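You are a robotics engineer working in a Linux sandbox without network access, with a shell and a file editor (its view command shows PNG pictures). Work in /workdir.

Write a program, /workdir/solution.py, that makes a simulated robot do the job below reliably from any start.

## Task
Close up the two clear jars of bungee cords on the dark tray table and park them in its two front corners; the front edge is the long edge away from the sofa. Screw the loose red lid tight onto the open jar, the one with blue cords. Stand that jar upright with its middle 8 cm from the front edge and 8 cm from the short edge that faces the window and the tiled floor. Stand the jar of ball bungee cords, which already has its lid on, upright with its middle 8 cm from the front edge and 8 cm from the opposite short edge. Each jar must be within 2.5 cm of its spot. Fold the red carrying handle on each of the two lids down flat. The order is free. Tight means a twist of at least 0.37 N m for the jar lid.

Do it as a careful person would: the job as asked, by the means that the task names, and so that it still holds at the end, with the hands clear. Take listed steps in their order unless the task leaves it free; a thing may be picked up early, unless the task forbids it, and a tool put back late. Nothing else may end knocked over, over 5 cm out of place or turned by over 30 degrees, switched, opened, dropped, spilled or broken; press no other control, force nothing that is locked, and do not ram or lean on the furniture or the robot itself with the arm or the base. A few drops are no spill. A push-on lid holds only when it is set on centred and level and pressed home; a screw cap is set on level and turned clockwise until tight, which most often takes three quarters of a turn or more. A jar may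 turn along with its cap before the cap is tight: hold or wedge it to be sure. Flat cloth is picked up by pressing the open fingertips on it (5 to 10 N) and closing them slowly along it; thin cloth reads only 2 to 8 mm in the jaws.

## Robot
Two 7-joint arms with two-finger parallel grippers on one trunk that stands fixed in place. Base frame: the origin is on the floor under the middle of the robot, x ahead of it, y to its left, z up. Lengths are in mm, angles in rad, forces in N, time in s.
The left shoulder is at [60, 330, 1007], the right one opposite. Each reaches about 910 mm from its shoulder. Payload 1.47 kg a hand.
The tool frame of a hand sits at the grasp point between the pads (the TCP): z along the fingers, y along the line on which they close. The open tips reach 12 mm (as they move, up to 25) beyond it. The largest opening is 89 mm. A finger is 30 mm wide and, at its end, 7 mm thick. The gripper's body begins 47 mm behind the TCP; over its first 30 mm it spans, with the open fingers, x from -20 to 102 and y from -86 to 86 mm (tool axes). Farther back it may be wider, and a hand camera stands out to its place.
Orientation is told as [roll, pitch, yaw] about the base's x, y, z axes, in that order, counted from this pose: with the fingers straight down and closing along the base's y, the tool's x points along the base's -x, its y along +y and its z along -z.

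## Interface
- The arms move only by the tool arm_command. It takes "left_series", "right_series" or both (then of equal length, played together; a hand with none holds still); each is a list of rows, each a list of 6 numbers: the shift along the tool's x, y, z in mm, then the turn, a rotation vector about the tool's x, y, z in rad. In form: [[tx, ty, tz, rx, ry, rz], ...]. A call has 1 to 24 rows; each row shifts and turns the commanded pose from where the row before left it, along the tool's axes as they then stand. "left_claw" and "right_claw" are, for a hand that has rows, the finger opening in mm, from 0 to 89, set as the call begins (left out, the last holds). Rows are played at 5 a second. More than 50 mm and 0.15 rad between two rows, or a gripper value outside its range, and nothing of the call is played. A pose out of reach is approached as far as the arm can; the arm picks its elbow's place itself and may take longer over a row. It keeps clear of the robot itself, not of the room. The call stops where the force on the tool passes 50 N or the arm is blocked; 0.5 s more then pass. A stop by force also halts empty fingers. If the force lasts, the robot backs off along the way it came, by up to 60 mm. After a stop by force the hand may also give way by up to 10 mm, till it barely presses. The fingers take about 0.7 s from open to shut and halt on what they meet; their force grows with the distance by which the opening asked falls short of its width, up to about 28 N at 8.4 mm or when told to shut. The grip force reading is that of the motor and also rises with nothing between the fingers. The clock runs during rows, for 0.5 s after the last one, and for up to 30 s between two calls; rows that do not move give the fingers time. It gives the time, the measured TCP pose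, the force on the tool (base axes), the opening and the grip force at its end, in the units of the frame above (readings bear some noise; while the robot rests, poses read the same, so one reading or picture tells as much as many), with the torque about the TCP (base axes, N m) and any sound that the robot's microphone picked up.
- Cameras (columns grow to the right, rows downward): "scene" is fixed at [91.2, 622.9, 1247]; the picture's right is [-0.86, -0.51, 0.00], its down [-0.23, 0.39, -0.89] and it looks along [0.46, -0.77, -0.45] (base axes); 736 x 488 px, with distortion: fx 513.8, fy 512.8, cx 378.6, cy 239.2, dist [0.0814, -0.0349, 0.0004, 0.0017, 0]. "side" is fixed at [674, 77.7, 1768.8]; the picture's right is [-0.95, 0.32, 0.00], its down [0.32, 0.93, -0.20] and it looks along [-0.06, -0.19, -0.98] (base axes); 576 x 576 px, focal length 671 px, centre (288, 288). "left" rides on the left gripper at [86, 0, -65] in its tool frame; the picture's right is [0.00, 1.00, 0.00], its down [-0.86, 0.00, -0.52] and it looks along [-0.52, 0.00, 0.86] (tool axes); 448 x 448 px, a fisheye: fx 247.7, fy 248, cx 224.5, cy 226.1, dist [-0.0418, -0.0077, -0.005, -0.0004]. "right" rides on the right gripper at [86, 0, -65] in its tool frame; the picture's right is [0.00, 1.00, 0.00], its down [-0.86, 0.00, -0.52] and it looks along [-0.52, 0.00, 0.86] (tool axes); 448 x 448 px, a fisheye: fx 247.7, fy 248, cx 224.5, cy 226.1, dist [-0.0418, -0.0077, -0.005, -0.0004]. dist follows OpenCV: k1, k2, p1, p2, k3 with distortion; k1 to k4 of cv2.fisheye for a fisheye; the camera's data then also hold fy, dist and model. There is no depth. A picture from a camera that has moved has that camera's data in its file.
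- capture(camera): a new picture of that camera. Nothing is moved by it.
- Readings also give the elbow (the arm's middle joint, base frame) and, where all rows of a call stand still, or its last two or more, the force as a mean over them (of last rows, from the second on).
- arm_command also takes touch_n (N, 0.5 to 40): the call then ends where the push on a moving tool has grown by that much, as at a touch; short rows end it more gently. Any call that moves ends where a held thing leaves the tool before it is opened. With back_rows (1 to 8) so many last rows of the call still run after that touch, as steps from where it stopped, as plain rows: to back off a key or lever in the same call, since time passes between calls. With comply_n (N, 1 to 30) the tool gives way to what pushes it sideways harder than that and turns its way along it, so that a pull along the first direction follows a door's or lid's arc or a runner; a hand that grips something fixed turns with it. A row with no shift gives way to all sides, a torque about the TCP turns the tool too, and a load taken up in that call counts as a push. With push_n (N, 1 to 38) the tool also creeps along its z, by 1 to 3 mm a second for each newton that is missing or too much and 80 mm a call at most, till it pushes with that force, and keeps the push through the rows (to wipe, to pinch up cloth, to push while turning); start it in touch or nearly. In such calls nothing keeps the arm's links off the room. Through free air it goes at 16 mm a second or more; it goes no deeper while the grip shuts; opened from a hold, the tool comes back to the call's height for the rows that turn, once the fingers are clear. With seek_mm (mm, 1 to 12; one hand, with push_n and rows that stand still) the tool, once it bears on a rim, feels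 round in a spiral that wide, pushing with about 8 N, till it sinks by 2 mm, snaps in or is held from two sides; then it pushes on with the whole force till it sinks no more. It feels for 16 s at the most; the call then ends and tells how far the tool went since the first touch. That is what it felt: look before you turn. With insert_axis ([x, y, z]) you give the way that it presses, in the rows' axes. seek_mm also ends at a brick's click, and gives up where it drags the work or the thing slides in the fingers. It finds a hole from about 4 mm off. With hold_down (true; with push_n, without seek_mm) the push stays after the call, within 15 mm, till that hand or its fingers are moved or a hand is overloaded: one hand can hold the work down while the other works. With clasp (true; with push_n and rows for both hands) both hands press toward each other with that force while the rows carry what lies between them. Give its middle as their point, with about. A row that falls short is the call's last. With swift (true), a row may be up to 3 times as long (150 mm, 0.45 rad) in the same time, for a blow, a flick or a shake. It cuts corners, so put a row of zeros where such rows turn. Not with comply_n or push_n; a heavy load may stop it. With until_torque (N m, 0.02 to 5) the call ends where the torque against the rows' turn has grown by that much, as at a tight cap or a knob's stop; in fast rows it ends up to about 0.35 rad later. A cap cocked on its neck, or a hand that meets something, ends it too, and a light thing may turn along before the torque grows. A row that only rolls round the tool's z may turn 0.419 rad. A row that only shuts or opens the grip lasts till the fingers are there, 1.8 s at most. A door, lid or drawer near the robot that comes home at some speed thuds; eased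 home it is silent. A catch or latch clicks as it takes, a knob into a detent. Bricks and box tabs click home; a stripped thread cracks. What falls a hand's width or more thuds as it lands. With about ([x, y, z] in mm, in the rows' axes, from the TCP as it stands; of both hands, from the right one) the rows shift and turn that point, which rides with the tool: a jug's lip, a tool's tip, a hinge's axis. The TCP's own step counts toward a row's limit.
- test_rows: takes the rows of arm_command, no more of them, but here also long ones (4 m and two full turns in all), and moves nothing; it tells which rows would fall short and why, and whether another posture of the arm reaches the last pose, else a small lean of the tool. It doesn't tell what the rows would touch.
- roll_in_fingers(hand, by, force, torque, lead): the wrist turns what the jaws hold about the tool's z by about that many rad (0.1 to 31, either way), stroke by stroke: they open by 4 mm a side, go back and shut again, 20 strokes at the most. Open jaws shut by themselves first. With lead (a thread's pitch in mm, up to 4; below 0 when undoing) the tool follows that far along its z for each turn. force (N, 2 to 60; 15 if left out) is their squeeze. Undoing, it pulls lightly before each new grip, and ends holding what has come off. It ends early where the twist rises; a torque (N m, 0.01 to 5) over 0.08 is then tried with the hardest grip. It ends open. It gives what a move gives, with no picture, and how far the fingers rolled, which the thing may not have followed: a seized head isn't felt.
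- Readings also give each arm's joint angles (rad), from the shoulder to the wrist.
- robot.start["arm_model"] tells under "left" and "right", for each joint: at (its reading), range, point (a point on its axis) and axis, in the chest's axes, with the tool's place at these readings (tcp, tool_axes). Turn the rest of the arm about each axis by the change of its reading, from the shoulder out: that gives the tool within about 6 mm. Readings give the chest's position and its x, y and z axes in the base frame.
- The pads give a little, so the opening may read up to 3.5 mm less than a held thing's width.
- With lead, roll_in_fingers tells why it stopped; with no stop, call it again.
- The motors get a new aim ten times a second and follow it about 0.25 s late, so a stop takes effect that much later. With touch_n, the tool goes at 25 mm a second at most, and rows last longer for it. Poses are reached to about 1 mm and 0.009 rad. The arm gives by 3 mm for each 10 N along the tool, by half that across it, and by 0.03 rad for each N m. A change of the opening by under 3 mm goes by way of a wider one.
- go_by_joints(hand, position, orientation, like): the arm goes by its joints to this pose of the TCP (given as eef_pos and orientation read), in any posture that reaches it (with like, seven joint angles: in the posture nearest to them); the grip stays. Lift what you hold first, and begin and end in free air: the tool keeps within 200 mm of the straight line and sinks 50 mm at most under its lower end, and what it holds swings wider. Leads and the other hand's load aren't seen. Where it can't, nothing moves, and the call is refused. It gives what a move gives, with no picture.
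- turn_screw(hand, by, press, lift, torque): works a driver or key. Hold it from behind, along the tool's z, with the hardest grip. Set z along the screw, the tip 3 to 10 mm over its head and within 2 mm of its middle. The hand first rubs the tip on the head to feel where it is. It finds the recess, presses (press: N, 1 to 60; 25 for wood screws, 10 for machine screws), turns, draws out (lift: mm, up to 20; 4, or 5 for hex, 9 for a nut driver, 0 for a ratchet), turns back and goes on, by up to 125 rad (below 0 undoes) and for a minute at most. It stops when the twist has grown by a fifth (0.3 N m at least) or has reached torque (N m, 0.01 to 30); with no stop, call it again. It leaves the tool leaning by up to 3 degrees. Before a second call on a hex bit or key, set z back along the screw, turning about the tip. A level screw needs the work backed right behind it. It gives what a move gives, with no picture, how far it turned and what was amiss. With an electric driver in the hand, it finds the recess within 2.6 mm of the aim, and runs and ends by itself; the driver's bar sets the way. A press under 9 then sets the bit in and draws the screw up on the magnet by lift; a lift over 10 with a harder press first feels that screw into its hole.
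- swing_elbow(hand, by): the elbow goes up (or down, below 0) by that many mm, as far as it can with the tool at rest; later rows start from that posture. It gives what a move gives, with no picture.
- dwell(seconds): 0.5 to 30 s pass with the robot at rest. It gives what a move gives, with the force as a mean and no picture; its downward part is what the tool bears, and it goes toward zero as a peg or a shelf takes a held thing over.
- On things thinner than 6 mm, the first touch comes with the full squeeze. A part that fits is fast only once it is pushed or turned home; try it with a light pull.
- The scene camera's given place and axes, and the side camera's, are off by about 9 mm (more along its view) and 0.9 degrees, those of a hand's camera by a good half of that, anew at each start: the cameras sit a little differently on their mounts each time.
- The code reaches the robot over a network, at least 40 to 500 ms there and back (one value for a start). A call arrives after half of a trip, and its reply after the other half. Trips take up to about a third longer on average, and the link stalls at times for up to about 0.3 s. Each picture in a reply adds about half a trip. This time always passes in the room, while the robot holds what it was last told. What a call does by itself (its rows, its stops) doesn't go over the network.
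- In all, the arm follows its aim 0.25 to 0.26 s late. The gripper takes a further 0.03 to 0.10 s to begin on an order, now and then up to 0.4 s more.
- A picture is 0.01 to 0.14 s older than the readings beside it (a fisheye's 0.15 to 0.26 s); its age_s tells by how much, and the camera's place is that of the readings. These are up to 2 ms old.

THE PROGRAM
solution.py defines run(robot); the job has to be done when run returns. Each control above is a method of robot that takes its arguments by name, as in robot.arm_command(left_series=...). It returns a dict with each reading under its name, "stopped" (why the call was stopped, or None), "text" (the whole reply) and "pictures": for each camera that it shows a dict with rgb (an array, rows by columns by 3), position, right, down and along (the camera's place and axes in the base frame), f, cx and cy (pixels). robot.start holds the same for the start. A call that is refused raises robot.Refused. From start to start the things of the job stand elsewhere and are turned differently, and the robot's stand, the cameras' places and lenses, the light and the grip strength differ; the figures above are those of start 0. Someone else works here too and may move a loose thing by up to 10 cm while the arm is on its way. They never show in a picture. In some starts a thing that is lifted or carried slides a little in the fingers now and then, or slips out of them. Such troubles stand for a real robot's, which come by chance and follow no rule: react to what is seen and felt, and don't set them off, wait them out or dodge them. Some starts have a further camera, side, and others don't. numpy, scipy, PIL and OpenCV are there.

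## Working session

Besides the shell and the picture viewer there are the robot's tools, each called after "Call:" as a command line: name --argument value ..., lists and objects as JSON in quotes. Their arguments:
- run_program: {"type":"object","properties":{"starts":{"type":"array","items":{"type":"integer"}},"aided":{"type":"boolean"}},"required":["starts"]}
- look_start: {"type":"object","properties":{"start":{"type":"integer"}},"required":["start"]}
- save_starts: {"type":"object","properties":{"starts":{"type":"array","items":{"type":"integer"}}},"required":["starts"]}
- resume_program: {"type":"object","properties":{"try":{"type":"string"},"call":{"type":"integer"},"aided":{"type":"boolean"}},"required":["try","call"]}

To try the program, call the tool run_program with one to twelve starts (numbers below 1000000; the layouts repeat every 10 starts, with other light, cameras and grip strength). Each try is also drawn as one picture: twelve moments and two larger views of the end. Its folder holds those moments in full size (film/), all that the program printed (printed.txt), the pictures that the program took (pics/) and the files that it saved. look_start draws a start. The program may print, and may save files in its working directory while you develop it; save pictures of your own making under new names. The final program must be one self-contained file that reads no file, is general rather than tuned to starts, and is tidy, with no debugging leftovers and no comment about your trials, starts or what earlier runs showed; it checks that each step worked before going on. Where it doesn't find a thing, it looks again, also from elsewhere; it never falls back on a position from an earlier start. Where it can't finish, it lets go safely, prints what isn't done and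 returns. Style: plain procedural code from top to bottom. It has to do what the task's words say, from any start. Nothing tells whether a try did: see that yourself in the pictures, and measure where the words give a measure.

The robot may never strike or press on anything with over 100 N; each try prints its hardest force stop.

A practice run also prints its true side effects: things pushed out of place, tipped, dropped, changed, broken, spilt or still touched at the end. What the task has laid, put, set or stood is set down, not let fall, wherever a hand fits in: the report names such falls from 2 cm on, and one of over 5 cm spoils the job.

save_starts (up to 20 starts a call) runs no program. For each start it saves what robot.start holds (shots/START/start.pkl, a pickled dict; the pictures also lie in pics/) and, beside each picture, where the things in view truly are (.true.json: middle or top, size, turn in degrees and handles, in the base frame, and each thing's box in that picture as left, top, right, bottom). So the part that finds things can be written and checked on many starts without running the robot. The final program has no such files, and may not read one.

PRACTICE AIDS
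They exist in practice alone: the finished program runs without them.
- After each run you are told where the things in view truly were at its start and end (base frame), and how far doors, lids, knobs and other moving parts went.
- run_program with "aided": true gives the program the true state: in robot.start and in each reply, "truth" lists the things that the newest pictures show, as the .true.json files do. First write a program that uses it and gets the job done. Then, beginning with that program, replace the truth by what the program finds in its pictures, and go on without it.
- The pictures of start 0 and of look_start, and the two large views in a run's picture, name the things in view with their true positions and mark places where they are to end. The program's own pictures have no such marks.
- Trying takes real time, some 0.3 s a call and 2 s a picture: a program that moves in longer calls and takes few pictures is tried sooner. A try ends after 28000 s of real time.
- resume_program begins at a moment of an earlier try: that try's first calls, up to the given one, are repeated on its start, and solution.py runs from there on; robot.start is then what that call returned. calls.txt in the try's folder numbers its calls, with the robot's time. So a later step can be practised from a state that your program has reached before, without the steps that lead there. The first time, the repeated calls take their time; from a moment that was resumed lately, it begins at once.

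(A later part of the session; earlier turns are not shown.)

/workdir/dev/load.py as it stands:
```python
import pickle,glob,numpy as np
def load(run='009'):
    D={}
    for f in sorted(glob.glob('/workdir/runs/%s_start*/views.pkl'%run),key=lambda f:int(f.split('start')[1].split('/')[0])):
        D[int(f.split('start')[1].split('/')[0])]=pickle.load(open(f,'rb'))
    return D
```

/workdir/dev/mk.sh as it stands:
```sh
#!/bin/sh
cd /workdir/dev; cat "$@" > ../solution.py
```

View /workdir/view/a.png

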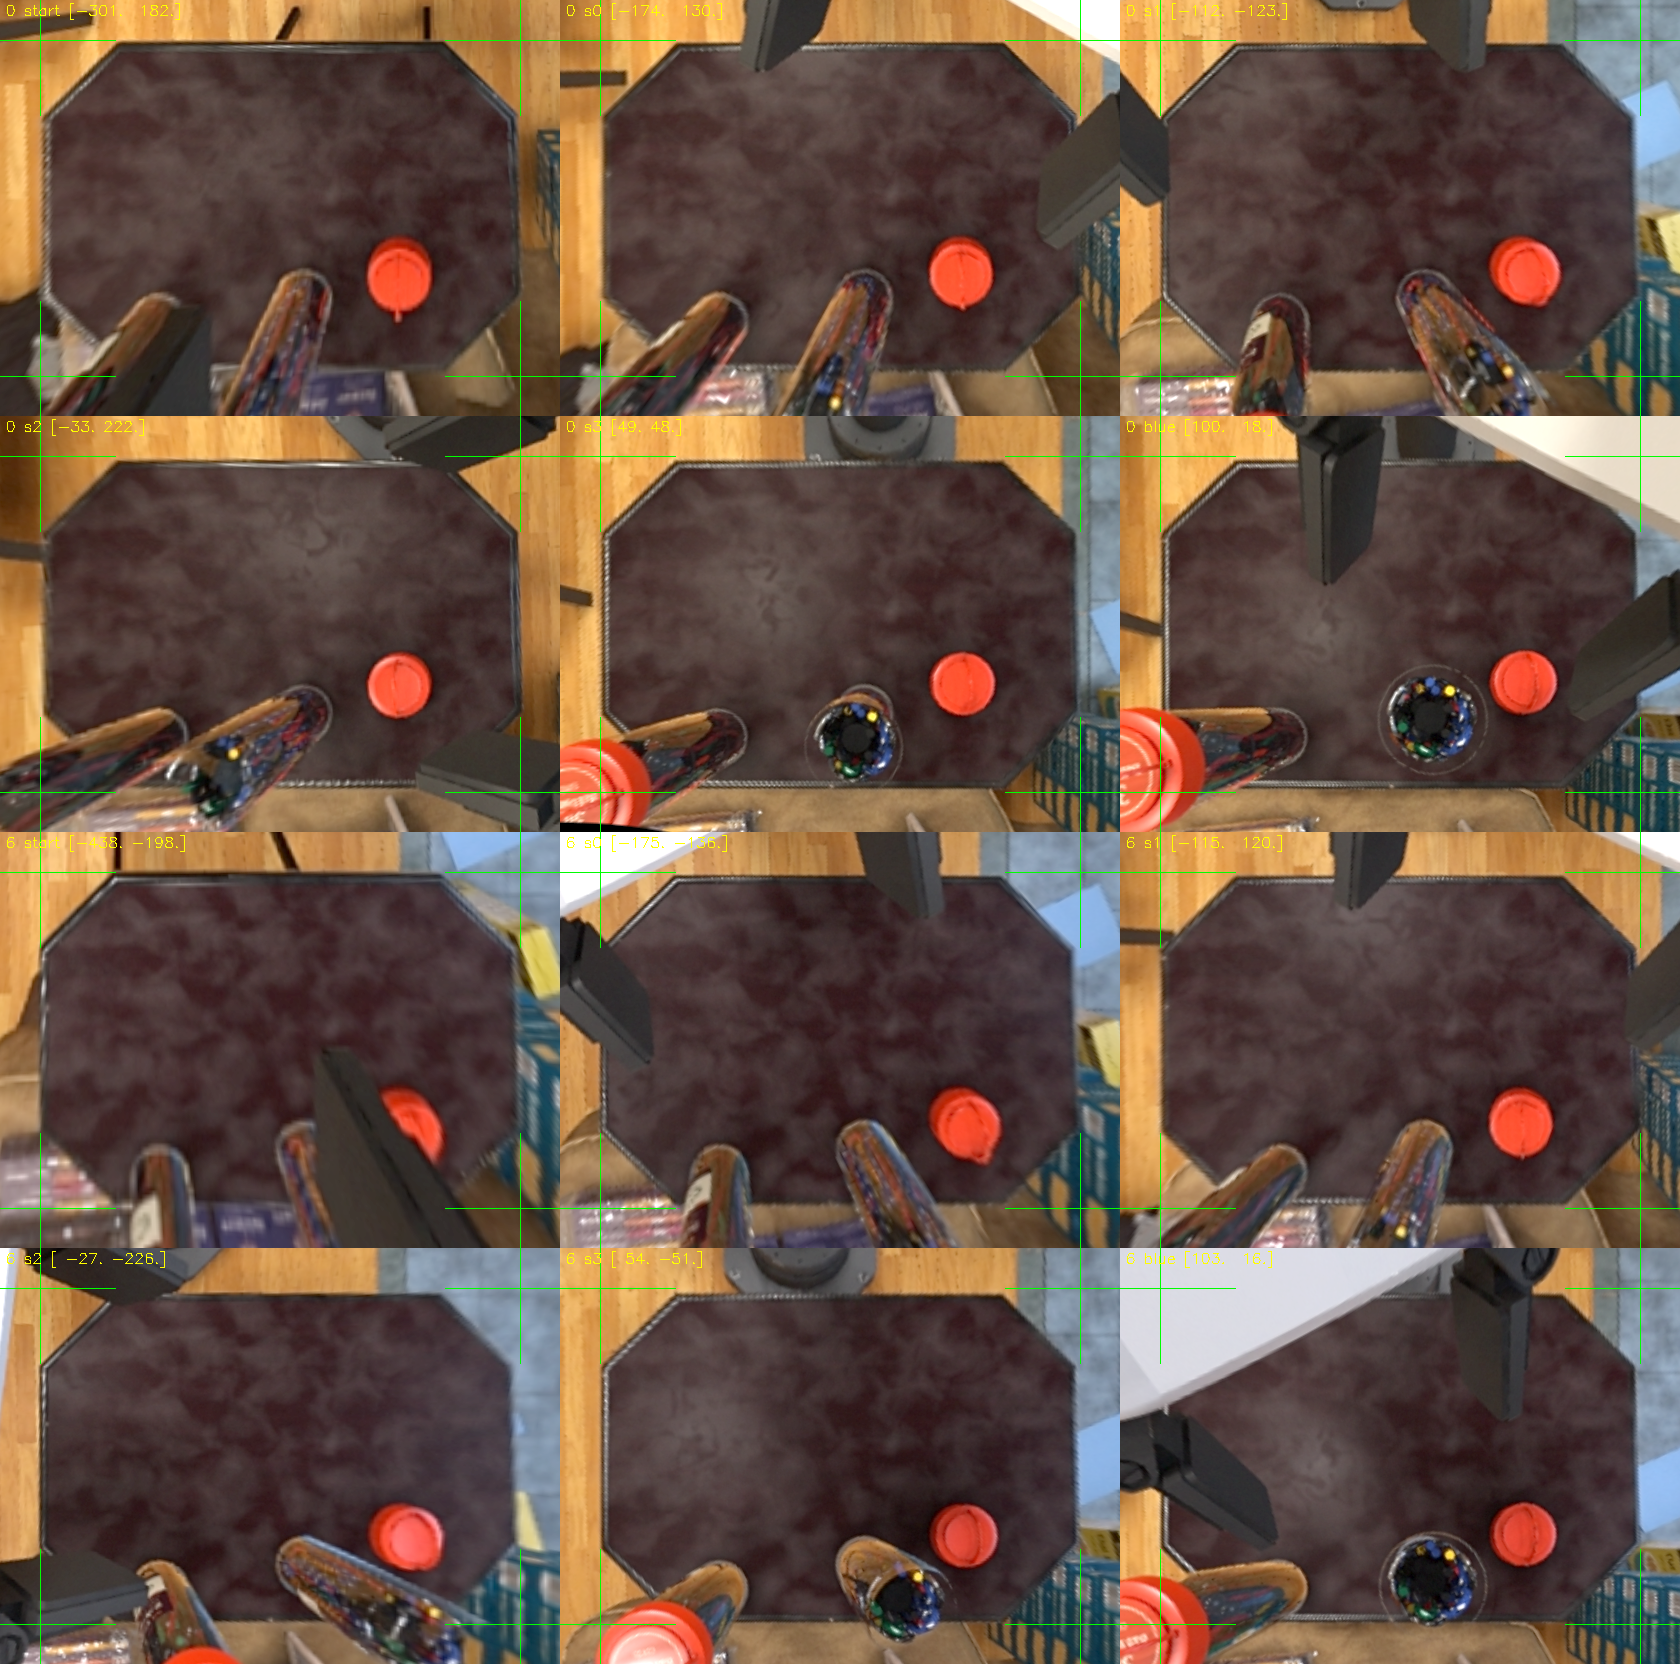

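```bash
cd /workdir/dev
cat > p1_core.py <<'E'
"""Cap the open jar of bungee cords, fold both lid handles flat and park both jars.

One hand grips a jar from the side while the other looks from above, screws the
lid on and folds the handle. Lengths are in mm, angles in rad, forces in N.
"""
import warnings
from types import SimpleNamespace

import cv2
import numpy as np
from scipy.optimize import least_squares
from scipy.spatial.transform import Rotation

# The table and the things on it.
TABLE_HALF_DEPTH, TABLE_HALF_LENGTH, TABLE_CHAMFER = 205.0, 296.0, 92.0
JAR_RADIUS, JAR_HEIGHT = 35.5, 215.0
SHOULDER_RADIUS, SHOULDER_HEIGHT = 34.7, 193.0
LID_RADIUS, LID_SKIRT, LID_HEIGHT = 38.0, 19.0, 22.0
LID_SEAT = 197.0                # foot of a tight lid over the foot of its jar
HINGE_HEIGHT, HANDLE_RADIUS, HANDLE_TOP = 21.0, 31.0, 55.0
THREAD_PITCH = 4.0

UP = np.array([0.0, 0.0, 1.0])


def heading(angle):
    return np.array([np.cos(angle), np.sin(angle), 0.0])


def circle(count):
    return np.array([heading(a) for a in np.arange(count) * 2 * np.pi / count])


def raised(xy, z):
    xy = np.asarray(xy, float)[..., :2]
    return np.concatenate([xy, np.zeros(xy.shape[:-1] + (1,)) + np.asarray(z, float)[..., None]], -1)


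def apart(a, b):
    return np.linalg.norm(np.asarray(a)[..., :2] - np.asarray(b)[..., :2], axis=-1)


def turn(vector):
    return cv2.Rodrigues(np.asarray(vector, float))[0]


def grid(xs, ys):
    return np.stack(np.meshgrid(xs, ys, indexing="ij"), -1).reshape(-1, 2)


def on_table(table, local):
    """Base-frame points for (toward the back, toward the left) on the table top."""
    return raised(local, 0) @ turn(UP * table[3]).T + table[:3]


def inside_table(table, points):
    """How far each point lies inside the outline of the table top."""
    x, y, _ = np.moveaxis(np.abs((raised(points, 0) - table[:3]) @ turn(UP * table[3])), -1, 0)
    x, y = TABLE_HALF_DEPTH - x, TABLE_HALF_LENGTH - y
    return np.minimum(np.minimum(x, y), (x + y - TABLE_CHAMFER) / np.sqrt(2))


E
cat > p2_vision.py <<'E'
# ---------------------------------------------------------------- hand cameras

def make_view(picture, mount):
    """A fisheye picture with its camera moved by the mounting error (shift, turn)."""
    axes = np.array([picture["right"], picture["down"], picture["along"]], float).T
    return SimpleNamespace(
        rgb=np.asarray(picture["rgb"]), dist=np.array(picture["dist"], float),
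        focal=np.array([picture["f"], picture.get("fy", picture["f"])]),
        centre=np.array([picture["cx"], picture["cy"]]),
        at=np.array(picture["position"], float) + axes @ mount[:3], axes=axes @ turn(mount[3:]))


def lens_gain(view, angle):
    return 1 + sum(k * angle ** (2 * i + 2) for i, k in enumerate(view.dist))


def project(view, points):
    p = (points - view.at) @ view.axes
    off = np.hypot(p[..., 0], p[..., 1]) + 1e-9
    angle = np.minimum(np.arctan2(off, p[..., 2]), 1.5)
    return p[..., :2] * (angle * lens_gain(view, angle) / off)[..., None] * view.focal + view.centre


def lens_rays(view, pixels):
    m = (np.asarray(pixels, float) - view.centre) / view.focal
    angle = bent = np.linalg.norm(m, axis=-1) + 1e-9
    for _ in range(6):
        angle = np.minimum(bent / lens_gain(view, angle), 1.45)
    return np.concatenate([m * (np.sin(angle) / bent)[..., None], np.cos(angle)[..., None]], -1)


def pixel_rays(view):
    rows, columns = view.rgb.shape[:2]
    return lens_rays(view, np.dstack(np.meshgrid(np.arange(columns), np.arange(rows)))) @ view.axes.T


def at_height(view, rays, z):
    return view.at + rays * ((z - view.at[2]) / np.minimum(rays[..., 2], -1e-3))[..., None]


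def sample(view, image, points):
    """The values of a one-channel image where the points show; 0 outside it."""
    pixels = project(view, points).astype(np.float32)
    flat = pixels.reshape(-1, 2)
    sheet = np.resize(flat, (len(flat) // 1000 + 1, 1000, 2))
    values = cv2.remap(image.astype(np.float32), sheet, None, cv2.INTER_LINEAR)
    return values.ravel()[:len(flat)].reshape(pixels.shape[:-1])


def blur(image, sigma):
    return cv2.GaussianBlur(image.astype(np.float32), (0, 0), sigma)


def log_grey(view):
    return np.log(cv2.cvtColor(view.rgb, cv2.COLOR_RGB2GRAY).astype(np.float32) + 8)


def free_pixels(view, balls):
    """The pixels that lie in the lens's field and are not covered by the robot."""
    rays = pixel_rays(view)
    along = rays @ view.axes
    free = (along[..., 2] > 0.55) & (along[..., 1] < 0.75 * along[..., 2])
    for ball in balls:
        to = ball[:3] - view.at
        if to @ to > 1.5 * ball[3] ** 2:
            free &= rays @ to < np.sqrt(to @ to - ball[3] ** 2)
    return free


def off_axis(view, rays, xy, low, high):
    """How near each ray passes to an upright axis between two heights."""
    a, b = at_height(view, rays, low)[..., :2] - xy[:2], at_height(view, rays, high)[..., :2] - xy[:2]
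    share = np.clip((a * (a - b)).sum(-1) / (((a - b) ** 2).sum(-1) + 1e-9), 0, 1)
    return np.linalg.norm(a + share[..., None] * (b - a), axis=-1)


def fit_mount(pictures):
    """The mounting error that lets the sight lines of matched features meet."""
    sift = cv2.SIFT_create(contrastThreshold=0.015)
    features, pairs = [], []
    for picture in pictures:
        view = make_view(picture, np.zeros(6))
        grey = 255 * (cv2.cvtColor(view.rgb, cv2.COLOR_RGB2GRAY) / 255) ** 0.7
        keys, marks = sift.detectAndCompute(grey.astype(np.uint8), None)
        features.append((lens_rays(view, np.array([k.pt for k in keys]) - 0.25), marks))
    for i, (rays_i, marks_i) in enumerate(features):
        for j, (rays_j, marks_j) in enumerate(features[:i]):
            matches = [m for m, second in cv2.BFMatcher().knnMatch(marks_i, marks_j, k=2)
                       if m.distance < 0.75 * second.distance]
            a, b = rays_i[[m.queryIdx for m in matches]], rays_j[[m.trainIdx for m in matches]]
            good = (np.linalg.norm(a - b, axis=1) > 0.02) & (a[:, 2] > 0.5) & (b[:, 2] > 0.5)
            pairs.append((i, j, a[good], b[good]))
    spread = np.array([4, 4, 8, 0.008, 0.008, 0.008])

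    def misses(mount):
        views = [make_view(picture, mount) for picture in pictures]
        out = [0.2 * mount / spread]
        for i, j, a, b in pairs:
            a, b = a @ views[i].axes.T, b @ views[j].axes.T
            base = views[i].at - views[j].at
            across_a, across_b = np.cross(base, a), np.cross(base, b)
            size = np.sqrt((across_a ** 2 + across_b ** 2).sum(1)) + 1e-9
            out.append(views[i].focal[0] * (across_a * b).sum(1) / size)
        return np.concatenate(out)

    mount = np.zeros(6)
    for scale in (3, 1, 0.3):
        mount = least_squares(misses, mount, loss="cauchy", f_scale=scale, x_scale=spread).x
    return mount


# ---------------------------------------------------------------- finding things

def table_outline():
    """Points along the edge of the table top and their outward directions."""
    a, b, c = TABLE_HALF_DEPTH, TABLE_HALF_LENGTH, TABLE_CHAMFER
    corners = np.array([[a, b - c], [a - c, b], [c - a, b], [-a, b - c]])
    corners = np.vstack([corners, -corners])
    points, outward = [], []
    for start, end in zip(corners, np.roll(corners, -1, 0)):
        length = np.linalg.norm(end - start)
        for share in np.linspace(0.12, 0.88, int(length / 25)):
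            points.append(start + share * (end - start))
            outward.append(np.array([end[1] - start[1], start[0] - end[0]]) / length)
    return np.array(points), np.array(outward)


def find_table(views, guess=None):
    """The middle of the table top and its yaw, as the outline that is dark inside."""
    points, outward = table_outline()
    greys = [log_grey(view) for view in views]

    def best(places, heights, yaws, band):
        found = []
        for z in heights:
            for yaw in yaws:
                edge = [on_table(np.array([0, 0, z, yaw]), points + side * band * outward)
                        + raised(places, 0)[:, None] for side in (1, -1)]
                score = sum(np.clip(sample(v, g, edge[0]) - sample(v, g, edge[1]), -0.7, 0.7)
                            * sample(v, v.free, edge[1]) for v, g in zip(views, greys)).mean(1)
                found.append((score.max() / len(views), np.r_[places[score.argmax()], z, yaw]))
        return max(found, key=lambda f: f[0])

    table = guess
    if table is None:
        table = best(grid(np.arange(500, 901, 25), np.arange(-300, 301, 25)),
                     np.arange(590, 731, 35), np.arange(-0.45, 0.46, 0.15), 25)[1]
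    for band in (20, 12, 7, 4, 2.5):
        steps = np.arange(-2, 3) * band / 2
        score, table = best(table[:2] + grid(steps, steps), table[2] + steps, table[3] + steps / 250, band)
    return table if score > 0.1 else None


def tiled_side(views, table):
    """+1 if the blue-grey tiles lie beyond the table's left short edge, else -1."""
    blueness = []
    for side in (1, -1):
        floor = raised(on_table(table, grid(np.arange(-500, -99, 25), side * np.arange(500, 901, 25))), 0)
        tints = [sample(v, np.log((v.rgb[..., 2] + 8.0) / (v.rgb[..., 0] + 8.0)), floor)
                 [sample(v, v.free, floor) > 0.9] for v in views]
        blueness.append(np.median(np.concatenate(tints + [[-0.5]])))
    return 1 if blueness[0] >= blueness[1] else -1


def redness(view):
    red, green, blue = np.moveaxis(view.rgb.astype(np.float32), -1, 0)
    return red - 1.3 * green - 0.3 * blue - 0.8 * np.abs(green - blue)


def find_lids(view, table):
    """Red lids over the table: (foot of the lid, whether it is on a jar, quality)."""
    red = redness(view)
    count, labels, stats, _ = cv2.connectedComponentsWithStats((red > 25).astype(np.uint8))
    lids = []
    for label in 1 + np.flatnonzero(stats[1:, cv2.CC_STAT_AREA] > 120):
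        near = cv2.dilate((labels == label).astype(np.uint8), np.ones((7, 7), np.uint8))
        fine = cv2.resize(red * near, None, fx=3, fy=3) > 0.3 * np.percentile(red[labels == label], 80)
        contours = cv2.findContours(fine.astype(np.uint8), cv2.RETR_EXTERNAL, cv2.CHAIN_APPROX_NONE)[0]
        pixels = (max(contours, key=len)[::3, 0] - 1) / 3
        rays = lens_rays(view, pixels) @ view.axes.T
        if rays[:, 2].max() > -0.1:
            continue
        fits = []
        for height in (0, LID_SEAT):
            foot = table[2] + height
            start = at_height(view, rays, foot + LID_SKIRT / 2).mean(0)[:2]
            if inside_table(table, start) < 0 or view.at[2] < foot + 40:
                continue

            def misses(xy):
                return off_axis(view, rays, xy, foot + 1, foot + LID_SKIRT - 2) - LID_RADIUS

            xy = least_squares(misses, start, loss="cauchy", f_scale=1.0).x
            slack = 1.2 + np.linalg.norm(raised(xy, foot) - view.at) / view.focal[0]
            bearing = at_height(view, rays[np.abs(misses(xy)) < slack], foot + LID_SKIRT / 2)[:, :2] - xy
            sectors = np.unique((np.arctan2(bearing[:, 1], bearing[:, 0]) // (np.pi / 12)))
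            fits.append((raised(xy, foot), height > 0, len(sectors) / 24))
        lids += [fit for fit in sorted(fits, key=lambda f: -f[2])[:1] if fit[2] > 0.55]
    return sorted(lids, key=lambda lid: -lid[2])


def speckle(view):
    """Fine colour contrast, 0 on the smooth table top and 1 on the cords."""
    colours = np.log(view.rgb.astype(np.float32) + 20)
    contrast = blur(np.abs(blur(colours, 0.8) - blur(colours, 2.5)).max(-1), 1.5)
    return np.clip((contrast - 0.025) / 0.04, 0, 1)


def locate_open_jar(views, table, lids):
    """Likely places of the open jar, best first: a speckled column in every view."""
    places = on_table(table, grid(np.arange(-200, 201, 6), np.arange(-294, 295, 6)))
    places = places[inside_table(table, places) > 25]
    for lid in lids:
        places = places[apart(places, lid) > 65]
    column = np.array([18 * spoke + z * UP for spoke in circle(6) for z in (8, 40, 75, 110, 145)])
    seen, speckled = [], []
    for view in views:
        rays = pixel_rays(view)
        usable = view.free & (inside_table(table, at_height(view, rays, table[2])) > 16)
        for lid in lids:
            usable &= off_axis(view, rays, lid, table[2], lid[2] + 40) > LID_RADIUS + 6
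        seen.append(sample(view, usable, places[:, None] + column).sum(1))
        speckled.append(sample(view, speckle(view) * usable, places[:, None] + column).sum(1))
    score = np.log((np.array(speckled) + 1.5) / (np.array(seen) + 5) + 0.05).mean(0)
    found = []
    while len(found) < 3:
        found.append(places[score.argmax()])
        score[apart(places, found[-1]) < 50] = -np.inf
    return found


def find_mouth(view, table, guess, reach=30):
    """The open jar from above, by the thin bright circle of its shoulder around the cords."""
    grey = log_grey(view)
    ring = circle(96)
    step = 0.5
    side = np.arange(-reach - 42, reach + 42.1, step)
    z = table[2] + SHOULDER_HEIGHT
    plan = blur(sample(view, grey, raised(guess[:2] + grid(side, side), z)).reshape(len(side), -1), 0.8)
    shifts = len(side) - 2 * int(42 / step)

    def shifted(offset):
        return cv2.getRectSubPix(plan, (shifts, shifts), tuple((len(side) - 1) / 2 + offset[1::-1] / step))

    line = 0
    for spoke in ring:
        inner, middle, outer = (shifted((SHOULDER_RADIUS + d) * spoke) for d in (-2.2, 0, 2.2))
        ridge = middle - np.maximum(inner, outer)
        line = line + np.clip(ridge / 0.05, 0, 1) * (np.abs(inner - outer) < 0.25) / len(ring)
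    offsets = grid(*[(np.arange(shifts) - (shifts - 1) / 2) * step] * 2)
    places = raised(guess[:2] + offsets, table[2])
    line = blur(line, 0.8).ravel()
    top = np.argsort(-line)[:400]
    cords = sample(view, speckle(view), places[top, None] + 22 * circle(24) + 165 * UP).mean(1)
    best = np.argmax(line[top] * (cords > 0.7))
    return places[top[best]], line[top[best]], cords[best]


E
cat > t1.py <<'E'
exec(open('p1_core.py').read()+open('p2_vision.py').read())
from load import *
import time
np.set_printoptions(precision=1,suppress=True,linewidth=170)
HB=np.array([[0,s*48,-3,19] for s in(1,-1)]+[[0,s*52,-30,24] for s in(1,-1)]+[[0,s*66,-62,24] for s in(1,-1)],float)
def mk(v,m):
    V=make_view(v['pic'],m); p,R=v['pose']; V.free=free_pixels(V,np.c_[HB[:,:3]@R.T+p,HB[:,3]]); V.tag=v['tag']; return V
import os
if os.path.exists('mounts.pkl'): M=pickle.load(open('mounts.pkl','rb'))
else:
    M={}
    for run in ('010','009'):
        for s,d in load(run).items():
            for h in ('left','right'):
                M[run,s,h]=fit_mount([d['start']['pictures'][h]]+[v['pic'] for v in d['views'] if v['hand']==h and (v['tag'][0]=='s' or run=='009')])
    pickle.dump(M,open('mounts.pkl','wb'))
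def cases(runs=('010','009')):
    for run in runs:
        for s,d in load(run).items():
            for h in ('left','right'):
                T=d['views'][0]['truth']
                tr=SimpleNamespace(table=np.r_[T['tray table']['top'],0],blue=np.array(T['blue-cord bungee jar']['centre']),ball=np.array(T['ball bungee jar']['centre']),lid=np.array(T['blue-cord bungee jar handle']['pivot']))
                st=dict(pic=d['start']['pictures'][h],tag='start',pose=(np.array(d['start'][h+'_eef_pos']),np.diag([-1.,1,-1])))
                yield '%s %d %s'%(run,s,h[0]),tr,[mk(v,M[run,s,h]) for v in [st]+d['views'] if v.get('hand',h)==h]
E
cat > /tmp/d.py <<'E'
exec(open('t1.py').read())
for name,tr,V in cases():
    t=time.time(); t0=find_table(V[:1]); t1=time.time()-t
    sv=[v for v in V[1:] if v.tag[0]=='s']
    tb=find_table(sv,t0)
    L=[]
    for v in V:
        ls=find_lids(v,tr.table)
        L.append(' '.join('%s%.1f/%d'%('J' if j else 'T',apart(p,tr.ball if j else tr.lid),q*10) for p,j,q in ls))
    c=locate_open_jar(sv,tr.table,[raised(tr.lid,660),raised(tr.ball,857)])
    ms=[find_mouth(v,tr.table,tr.blue+[7,-9,0]) for v in V if v.tag.startswith('blue')]
    print(name,(t0-tr.table)[:3],(tb-tr.table)*[1,1,1,57],tiled_side(sv,tb),'jar',(c[0]-tr.blue)[:2],'mouth',*['%s %.2f %.2f'%((p-tr.blue)[:2],a,b) for p,a,b in ms])
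    if name[:3]=='010': print('       ',' | '.join(L))
E
python3 /tmp/d.py
```

```text
Traceback (most recent call last):
  File "/tmp/d.py", line 1, in <module>
    exec(open('t1.py').read())
    ~~~~^^^^^^^^^^^^^^^^^^^^^^
  File "<string>", line 2, in <module>
ModuleNotFoundError: No module named 'load'
```

```bash
cd /workdir/dev; ls -la; cat p1_core.py; cat p2_vision.py
```

```text
total 76
drwxr-xr-x 2 agent agent  4096 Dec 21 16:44 .
drwxr-xr-x 8 agent agent  4096 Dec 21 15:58 ..
-rw-r--r-- 1 agent agent  5279 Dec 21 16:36 base.py
-rw-r--r-- 1 agent agent  2115 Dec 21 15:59 e1.py
-rw-r--r-- 1 agent agent  1948 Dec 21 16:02 e2.py
-rw-r--r-- 1 agent agent  1801 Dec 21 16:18 e3.py
-rw-r--r-- 1 agent agent  1644 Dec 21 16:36 e4.py
-rw-r--r-- 1 agent agent  1773 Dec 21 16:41 fix.pkl
-rw-r--r-- 1 agent agent   275 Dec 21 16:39 load.py
-rwxr-xr-x 1 agent agent    53 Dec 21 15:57 mk.sh
-rw-r--r-- 1 agent agent   521 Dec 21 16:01 mont.py
-rw-r--r-- 1 agent agent  1977 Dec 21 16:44 p1_core.py
-rw-r--r-- 1 agent agent 11918 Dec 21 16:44 p2_vision.py
-rw-r--r-- 1 agent agent  1442 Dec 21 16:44 t1.py
-rw-r--r-- 1 agent agent  3476 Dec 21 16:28 vis0.py
"""Cap the open jar of bungee cords, fold both lid handles flat and park both jars.

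One hand grips a jar from the side while the other looks from above, screws the
lid on and folds the handle. Lengths are in mm, angles in rad, forces in N.
"""
import warnings
from types import SimpleNamespace

import cv2
import numpy as np
from scipy.optimize import least_squares
from scipy.spatial.transform import Rotation

# The table and the things on it.
TABLE_HALF_DEPTH, TABLE_HALF_LENGTH, TABLE_CHAMFER = 205.0, 296.0, 92.0
JAR_RADIUS, JAR_HEIGHT = 35.5, 215.0
SHOULDER_RADIUS, SHOULDER_HEIGHT = 34.7, 193.0
LID_RADIUS, LID_SKIRT, LID_HEIGHT = 38.0, 19.0, 22.0
LID_SEAT = 197.0                # foot of a tight lid over the foot of its jar
HINGE_HEIGHT, HANDLE_RADIUS, HANDLE_TOP = 21.0, 31.0, 55.0
THREAD_PITCH = 4.0

UP = np.array([0.0, 0.0, 1.0])


def heading(angle):
    return np.array([np.cos(angle), np.sin(angle), 0.0])


def circle(count):
    return np.array([heading(a) for a in np.arange(count) * 2 * np.pi / count])


def raised(xy, z):
    xy = np.asarray(xy, float)[..., :2]
    return np.concatenate([xy, np.zeros(xy.shape[:-1] + (1,)) + np.asarray(z, float)[..., None]], -1)


def apart(a, b):
    return np.linalg.norm(np.asarray(a)[..., :2] - np.asarray(b)[..., :2], axis=-1)


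def turn(vector):
    return cv2.Rodrigues(np.asarray(vector, float))[0]


def grid(xs, ys):
    return np.stack(np.meshgrid(xs, ys, indexing="ij"), -1).reshape(-1, 2)


def on_table(table, local):
    """Base-frame points for (toward the back, toward the left) on the table top."""
    return raised(local, 0) @ turn(UP * table[3]).T + table[:3]


def inside_table(table, points):
    """How far each point lies inside the outline of the table top."""
    x, y, _ = np.moveaxis(np.abs((raised(points, 0) - table[:3]) @ turn(UP * table[3])), -1, 0)
    x, y = TABLE_HALF_DEPTH - x, TABLE_HALF_LENGTH - y
    return np.minimum(np.minimum(x, y), (x + y - TABLE_CHAMFER) / np.sqrt(2))


# ---------------------------------------------------------------- hand cameras

def make_view(picture, mount):
    """A fisheye picture with its camera moved by the mounting error (shift, turn)."""
    axes = np.array([picture["right"], picture["down"], picture["along"]], float).T
    return SimpleNamespace(
        rgb=np.asarray(picture["rgb"]), dist=np.array(picture["dist"], float),
        focal=np.array([picture["f"], picture.get("fy", picture["f"])]),
        centre=np.array([picture["cx"], picture["cy"]]),
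        at=np.array(picture["position"], float) + axes @ mount[:3], axes=axes @ turn(mount[3:]))


def lens_gain(view, angle):
    return 1 + sum(k * angle ** (2 * i + 2) for i, k in enumerate(view.dist))


def project(view, points):
    p = (points - view.at) @ view.axes
    off = np.hypot(p[..., 0], p[..., 1]) + 1e-9
    angle = np.minimum(np.arctan2(off, p[..., 2]), 1.5)
    return p[..., :2] * (angle * lens_gain(view, angle) / off)[..., None] * view.focal + view.centre


def lens_rays(view, pixels):
    m = (np.asarray(pixels, float) - view.centre) / view.focal
    angle = bent = np.linalg.norm(m, axis=-1) + 1e-9
    for _ in range(6):
        angle = np.minimum(bent / lens_gain(view, angle), 1.45)
    return np.concatenate([m * (np.sin(angle) / bent)[..., None], np.cos(angle)[..., None]], -1)


def pixel_rays(view):
    rows, columns = view.rgb.shape[:2]
    return lens_rays(view, np.dstack(np.meshgrid(np.arange(columns), np.arange(rows)))) @ view.axes.T


def at_height(view, rays, z):
    return view.at + rays * ((z - view.at[2]) / np.minimum(rays[..., 2], -1e-3))[..., None]


def sample(view, image, points):
    """The values of a one-channel image where the points show; 0 outside it."""
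    pixels = project(view, points).astype(np.float32)
    flat = pixels.reshape(-1, 2)
    sheet = np.resize(flat, (len(flat) // 1000 + 1, 1000, 2))
    values = cv2.remap(image.astype(np.float32), sheet, None, cv2.INTER_LINEAR)
    return values.ravel()[:len(flat)].reshape(pixels.shape[:-1])


def blur(image, sigma):
    return cv2.GaussianBlur(image.astype(np.float32), (0, 0), sigma)


def log_grey(view):
    return np.log(cv2.cvtColor(view.rgb, cv2.COLOR_RGB2GRAY).astype(np.float32) + 8)


def free_pixels(view, balls):
    """The pixels that lie in the lens's field and are not covered by the robot."""
    rays = pixel_rays(view)
    along = rays @ view.axes
    free = (along[..., 2] > 0.55) & (along[..., 1] < 0.75 * along[..., 2])
    for ball in balls:
        to = ball[:3] - view.at
        if to @ to > 1.5 * ball[3] ** 2:
            free &= rays @ to < np.sqrt(to @ to - ball[3] ** 2)
    return free


def off_axis(view, rays, xy, low, high):
    """How near each ray passes to an upright axis between two heights."""
    a, b = at_height(view, rays, low)[..., :2] - xy[:2], at_height(view, rays, high)[..., :2] - xy[:2]
    share = np.clip((a * (a - b)).sum(-1) / (((a - b) ** 2).sum(-1) + 1e-9), 0, 1)
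    return np.linalg.norm(a + share[..., None] * (b - a), axis=-1)


def fit_mount(pictures):
    """The mounting error that lets the sight lines of matched features meet."""
    sift = cv2.SIFT_create(contrastThreshold=0.015)
    features, pairs = [], []
    for picture in pictures:
        view = make_view(picture, np.zeros(6))
        grey = 255 * (cv2.cvtColor(view.rgb, cv2.COLOR_RGB2GRAY) / 255) ** 0.7
        keys, marks = sift.detectAndCompute(grey.astype(np.uint8), None)
        features.append((lens_rays(view, np.array([k.pt for k in keys]) - 0.25), marks))
    for i, (rays_i, marks_i) in enumerate(features):
        for j, (rays_j, marks_j) in enumerate(features[:i]):
            matches = [m for m, second in cv2.BFMatcher().knnMatch(marks_i, marks_j, k=2)
                       if m.distance < 0.75 * second.distance]
            a, b = rays_i[[m.queryIdx for m in matches]], rays_j[[m.trainIdx for m in matches]]
            good = (np.linalg.norm(a - b, axis=1) > 0.02) & (a[:, 2] > 0.5) & (b[:, 2] > 0.5)
            pairs.append((i, j, a[good], b[good]))
    spread = np.array([4, 4, 8, 0.008, 0.008, 0.008])

    def misses(mount):
        views = [make_view(picture, mount) for picture in pictures]
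        out = [0.2 * mount / spread]
        for i, j, a, b in pairs:
            a, b = a @ views[i].axes.T, b @ views[j].axes.T
            base = views[i].at - views[j].at
            across_a, across_b = np.cross(base, a), np.cross(base, b)
            size = np.sqrt((across_a ** 2 + across_b ** 2).sum(1)) + 1e-9
            out.append(views[i].focal[0] * (across_a * b).sum(1) / size)
        return np.concatenate(out)

    mount = np.zeros(6)
    for scale in (3, 1, 0.3):
        mount = least_squares(misses, mount, loss="cauchy", f_scale=scale, x_scale=spread).x
    return mount


# ---------------------------------------------------------------- finding things

def table_outline():
    """Points along the edge of the table top and their outward directions."""
    a, b, c = TABLE_HALF_DEPTH, TABLE_HALF_LENGTH, TABLE_CHAMFER
    corners = np.array([[a, b - c], [a - c, b], [c - a, b], [-a, b - c]])
    corners = np.vstack([corners, -corners])
    points, outward = [], []
    for start, end in zip(corners, np.roll(corners, -1, 0)):
        length = np.linalg.norm(end - start)
        for share in np.linspace(0.12, 0.88, int(length / 25)):
            points.append(start + share * (end - start))
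            outward.append(np.array([end[1] - start[1], start[0] - end[0]]) / length)
    return np.array(points), np.array(outward)


def find_table(views, guess=None):
    """The middle of the table top and its yaw, as the outline that is dark inside."""
    points, outward = table_outline()
    greys = [log_grey(view) for view in views]

    def best(places, heights, yaws, band):
        found = []
        for z in heights:
            for yaw in yaws:
                edge = [on_table(np.array([0, 0, z, yaw]), points + side * band * outward)
                        + raised(places, 0)[:, None] for side in (1, -1)]
                score = sum(np.clip(sample(v, g, edge[0]) - sample(v, g, edge[1]), -0.7, 0.7)
                            * sample(v, v.free, edge[1]) for v, g in zip(views, greys)).mean(1)
                found.append((score.max() / len(views), np.r_[places[score.argmax()], z, yaw]))
        return max(found, key=lambda f: f[0])

    table = guess
    if table is None:
        table = best(grid(np.arange(500, 901, 25), np.arange(-300, 301, 25)),
                     np.arange(590, 731, 35), np.arange(-0.45, 0.46, 0.15), 25)[1]
    for band in (20, 12, 7, 4, 2.5):
        steps = np.arange(-2, 3) * band / 2
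        score, table = best(table[:2] + grid(steps, steps), table[2] + steps, table[3] + steps / 250, band)
    return table if score > 0.1 else None


def tiled_side(views, table):
    """+1 if the blue-grey tiles lie beyond the table's left short edge, else -1."""
    blueness = []
    for side in (1, -1):
        floor = raised(on_table(table, grid(np.arange(-500, -99, 25), side * np.arange(500, 901, 25))), 0)
        tints = [sample(v, np.log((v.rgb[..., 2] + 8.0) / (v.rgb[..., 0] + 8.0)), floor)
                 [sample(v, v.free, floor) > 0.9] for v in views]
        blueness.append(np.median(np.concatenate(tints + [[-0.5]])))
    return 1 if blueness[0] >= blueness[1] else -1


def redness(view):
    red, green, blue = np.moveaxis(view.rgb.astype(np.float32), -1, 0)
    return red - 1.3 * green - 0.3 * blue - 0.8 * np.abs(green - blue)


def find_lids(view, table):
    """Red lids over the table: (foot of the lid, whether it is on a jar, quality)."""
    red = redness(view)
    count, labels, stats, _ = cv2.connectedComponentsWithStats((red > 25).astype(np.uint8))
    lids = []
    for label in 1 + np.flatnonzero(stats[1:, cv2.CC_STAT_AREA] > 120):
        near = cv2.dilate((labels == label).astype(np.uint8), np.ones((7, 7), np.uint8))
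        fine = cv2.resize(red * near, None, fx=3, fy=3) > 0.3 * np.percentile(red[labels == label], 80)
        contours = cv2.findContours(fine.astype(np.uint8), cv2.RETR_EXTERNAL, cv2.CHAIN_APPROX_NONE)[0]
        pixels = (max(contours, key=len)[::3, 0] - 1) / 3
        rays = lens_rays(view, pixels) @ view.axes.T
        if rays[:, 2].max() > -0.1:
            continue
        fits = []
        for height in (0, LID_SEAT):
            foot = table[2] + height
            start = at_height(view, rays, foot + LID_SKIRT / 2).mean(0)[:2]
            if inside_table(table, start) < 0 or view.at[2] < foot + 40:
                continue

            def misses(xy):
                return off_axis(view, rays, xy, foot + 1, foot + LID_SKIRT - 2) - LID_RADIUS

            xy = least_squares(misses, start, loss="cauchy", f_scale=1.0).x
            slack = 1.2 + np.linalg.norm(raised(xy, foot) - view.at) / view.focal[0]
            bearing = at_height(view, rays[np.abs(misses(xy)) < slack], foot + LID_SKIRT / 2)[:, :2] - xy
            sectors = np.unique((np.arctan2(bearing[:, 1], bearing[:, 0]) // (np.pi / 12)))
            fits.append((raised(xy, foot), height > 0, len(sectors) / 24))
        lids += [fit for fit in sorted(fits, key=lambda f: -f[2])[:1] if fit[2] > 0.55]
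    return sorted(lids, key=lambda lid: -lid[2])


def speckle(view):
    """Fine colour contrast, 0 on the smooth table top and 1 on the cords."""
    colours = np.log(view.rgb.astype(np.float32) + 20)
    contrast = blur(np.abs(blur(colours, 0.8) - blur(colours, 2.5)).max(-1), 1.5)
    return np.clip((contrast - 0.025) / 0.04, 0, 1)


def locate_open_jar(views, table, lids):
    """Likely places of the open jar, best first: a speckled column in every view."""
    places = on_table(table, grid(np.arange(-200, 201, 6), np.arange(-294, 295, 6)))
    places = places[inside_table(table, places) > 25]
    for lid in lids:
        places = places[apart(places, lid) > 65]
    column = np.array([18 * spoke + z * UP for spoke in circle(6) for z in (8, 40, 75, 110, 145)])
    seen, speckled = [], []
    for view in views:
        rays = pixel_rays(view)
        usable = view.free & (inside_table(table, at_height(view, rays, table[2])) > 16)
        for lid in lids:
            usable &= off_axis(view, rays, lid, table[2], lid[2] + 40) > LID_RADIUS + 6
        seen.append(sample(view, usable, places[:, None] + column).sum(1))
        speckled.append(sample(view, speckle(view) * usable, places[:, None] + column).sum(1))
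    score = np.log((np.array(speckled) + 1.5) / (np.array(seen) + 5) + 0.05).mean(0)
    found = []
    while len(found) < 3:
        found.append(places[score.argmax()])
        score[apart(places, found[-1]) < 50] = -np.inf
    return found


def find_mouth(view, table, guess, reach=30):
    """The open jar from above, by the thin bright circle of its shoulder around the cords."""
    grey = log_grey(view)
    ring = circle(96)
    step = 0.5
    side = np.arange(-reach - 42, reach + 42.1, step)
    z = table[2] + SHOULDER_HEIGHT
    plan = blur(sample(view, grey, raised(guess[:2] + grid(side, side), z)).reshape(len(side), -1), 0.8)
    shifts = len(side) - 2 * int(42 / step)

    def shifted(offset):
        return cv2.getRectSubPix(plan, (shifts, shifts), tuple((len(side) - 1) / 2 + offset[1::-1] / step))

    line = 0
    for spoke in ring:
        inner, middle, outer = (shifted((SHOULDER_RADIUS + d) * spoke) for d in (-2.2, 0, 2.2))
        ridge = middle - np.maximum(inner, outer)
        line = line + np.clip(ridge / 0.05, 0, 1) * (np.abs(inner - outer) < 0.25) / len(ring)
    offsets = grid(*[(np.arange(shifts) - (shifts - 1) / 2) * step] * 2)
    places = raised(guess[:2] + offsets, table[2])
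    line = blur(line, 0.8).ravel()
    top = np.argsort(-line)[:400]
    cords = sample(view, speckle(view), places[top, None] + 22 * circle(24) + 165 * UP).mean(1)
    best = np.argmax(line[top] * (cords > 0.7))
    return places[top[best]], line[top[best]], cords[best]
```

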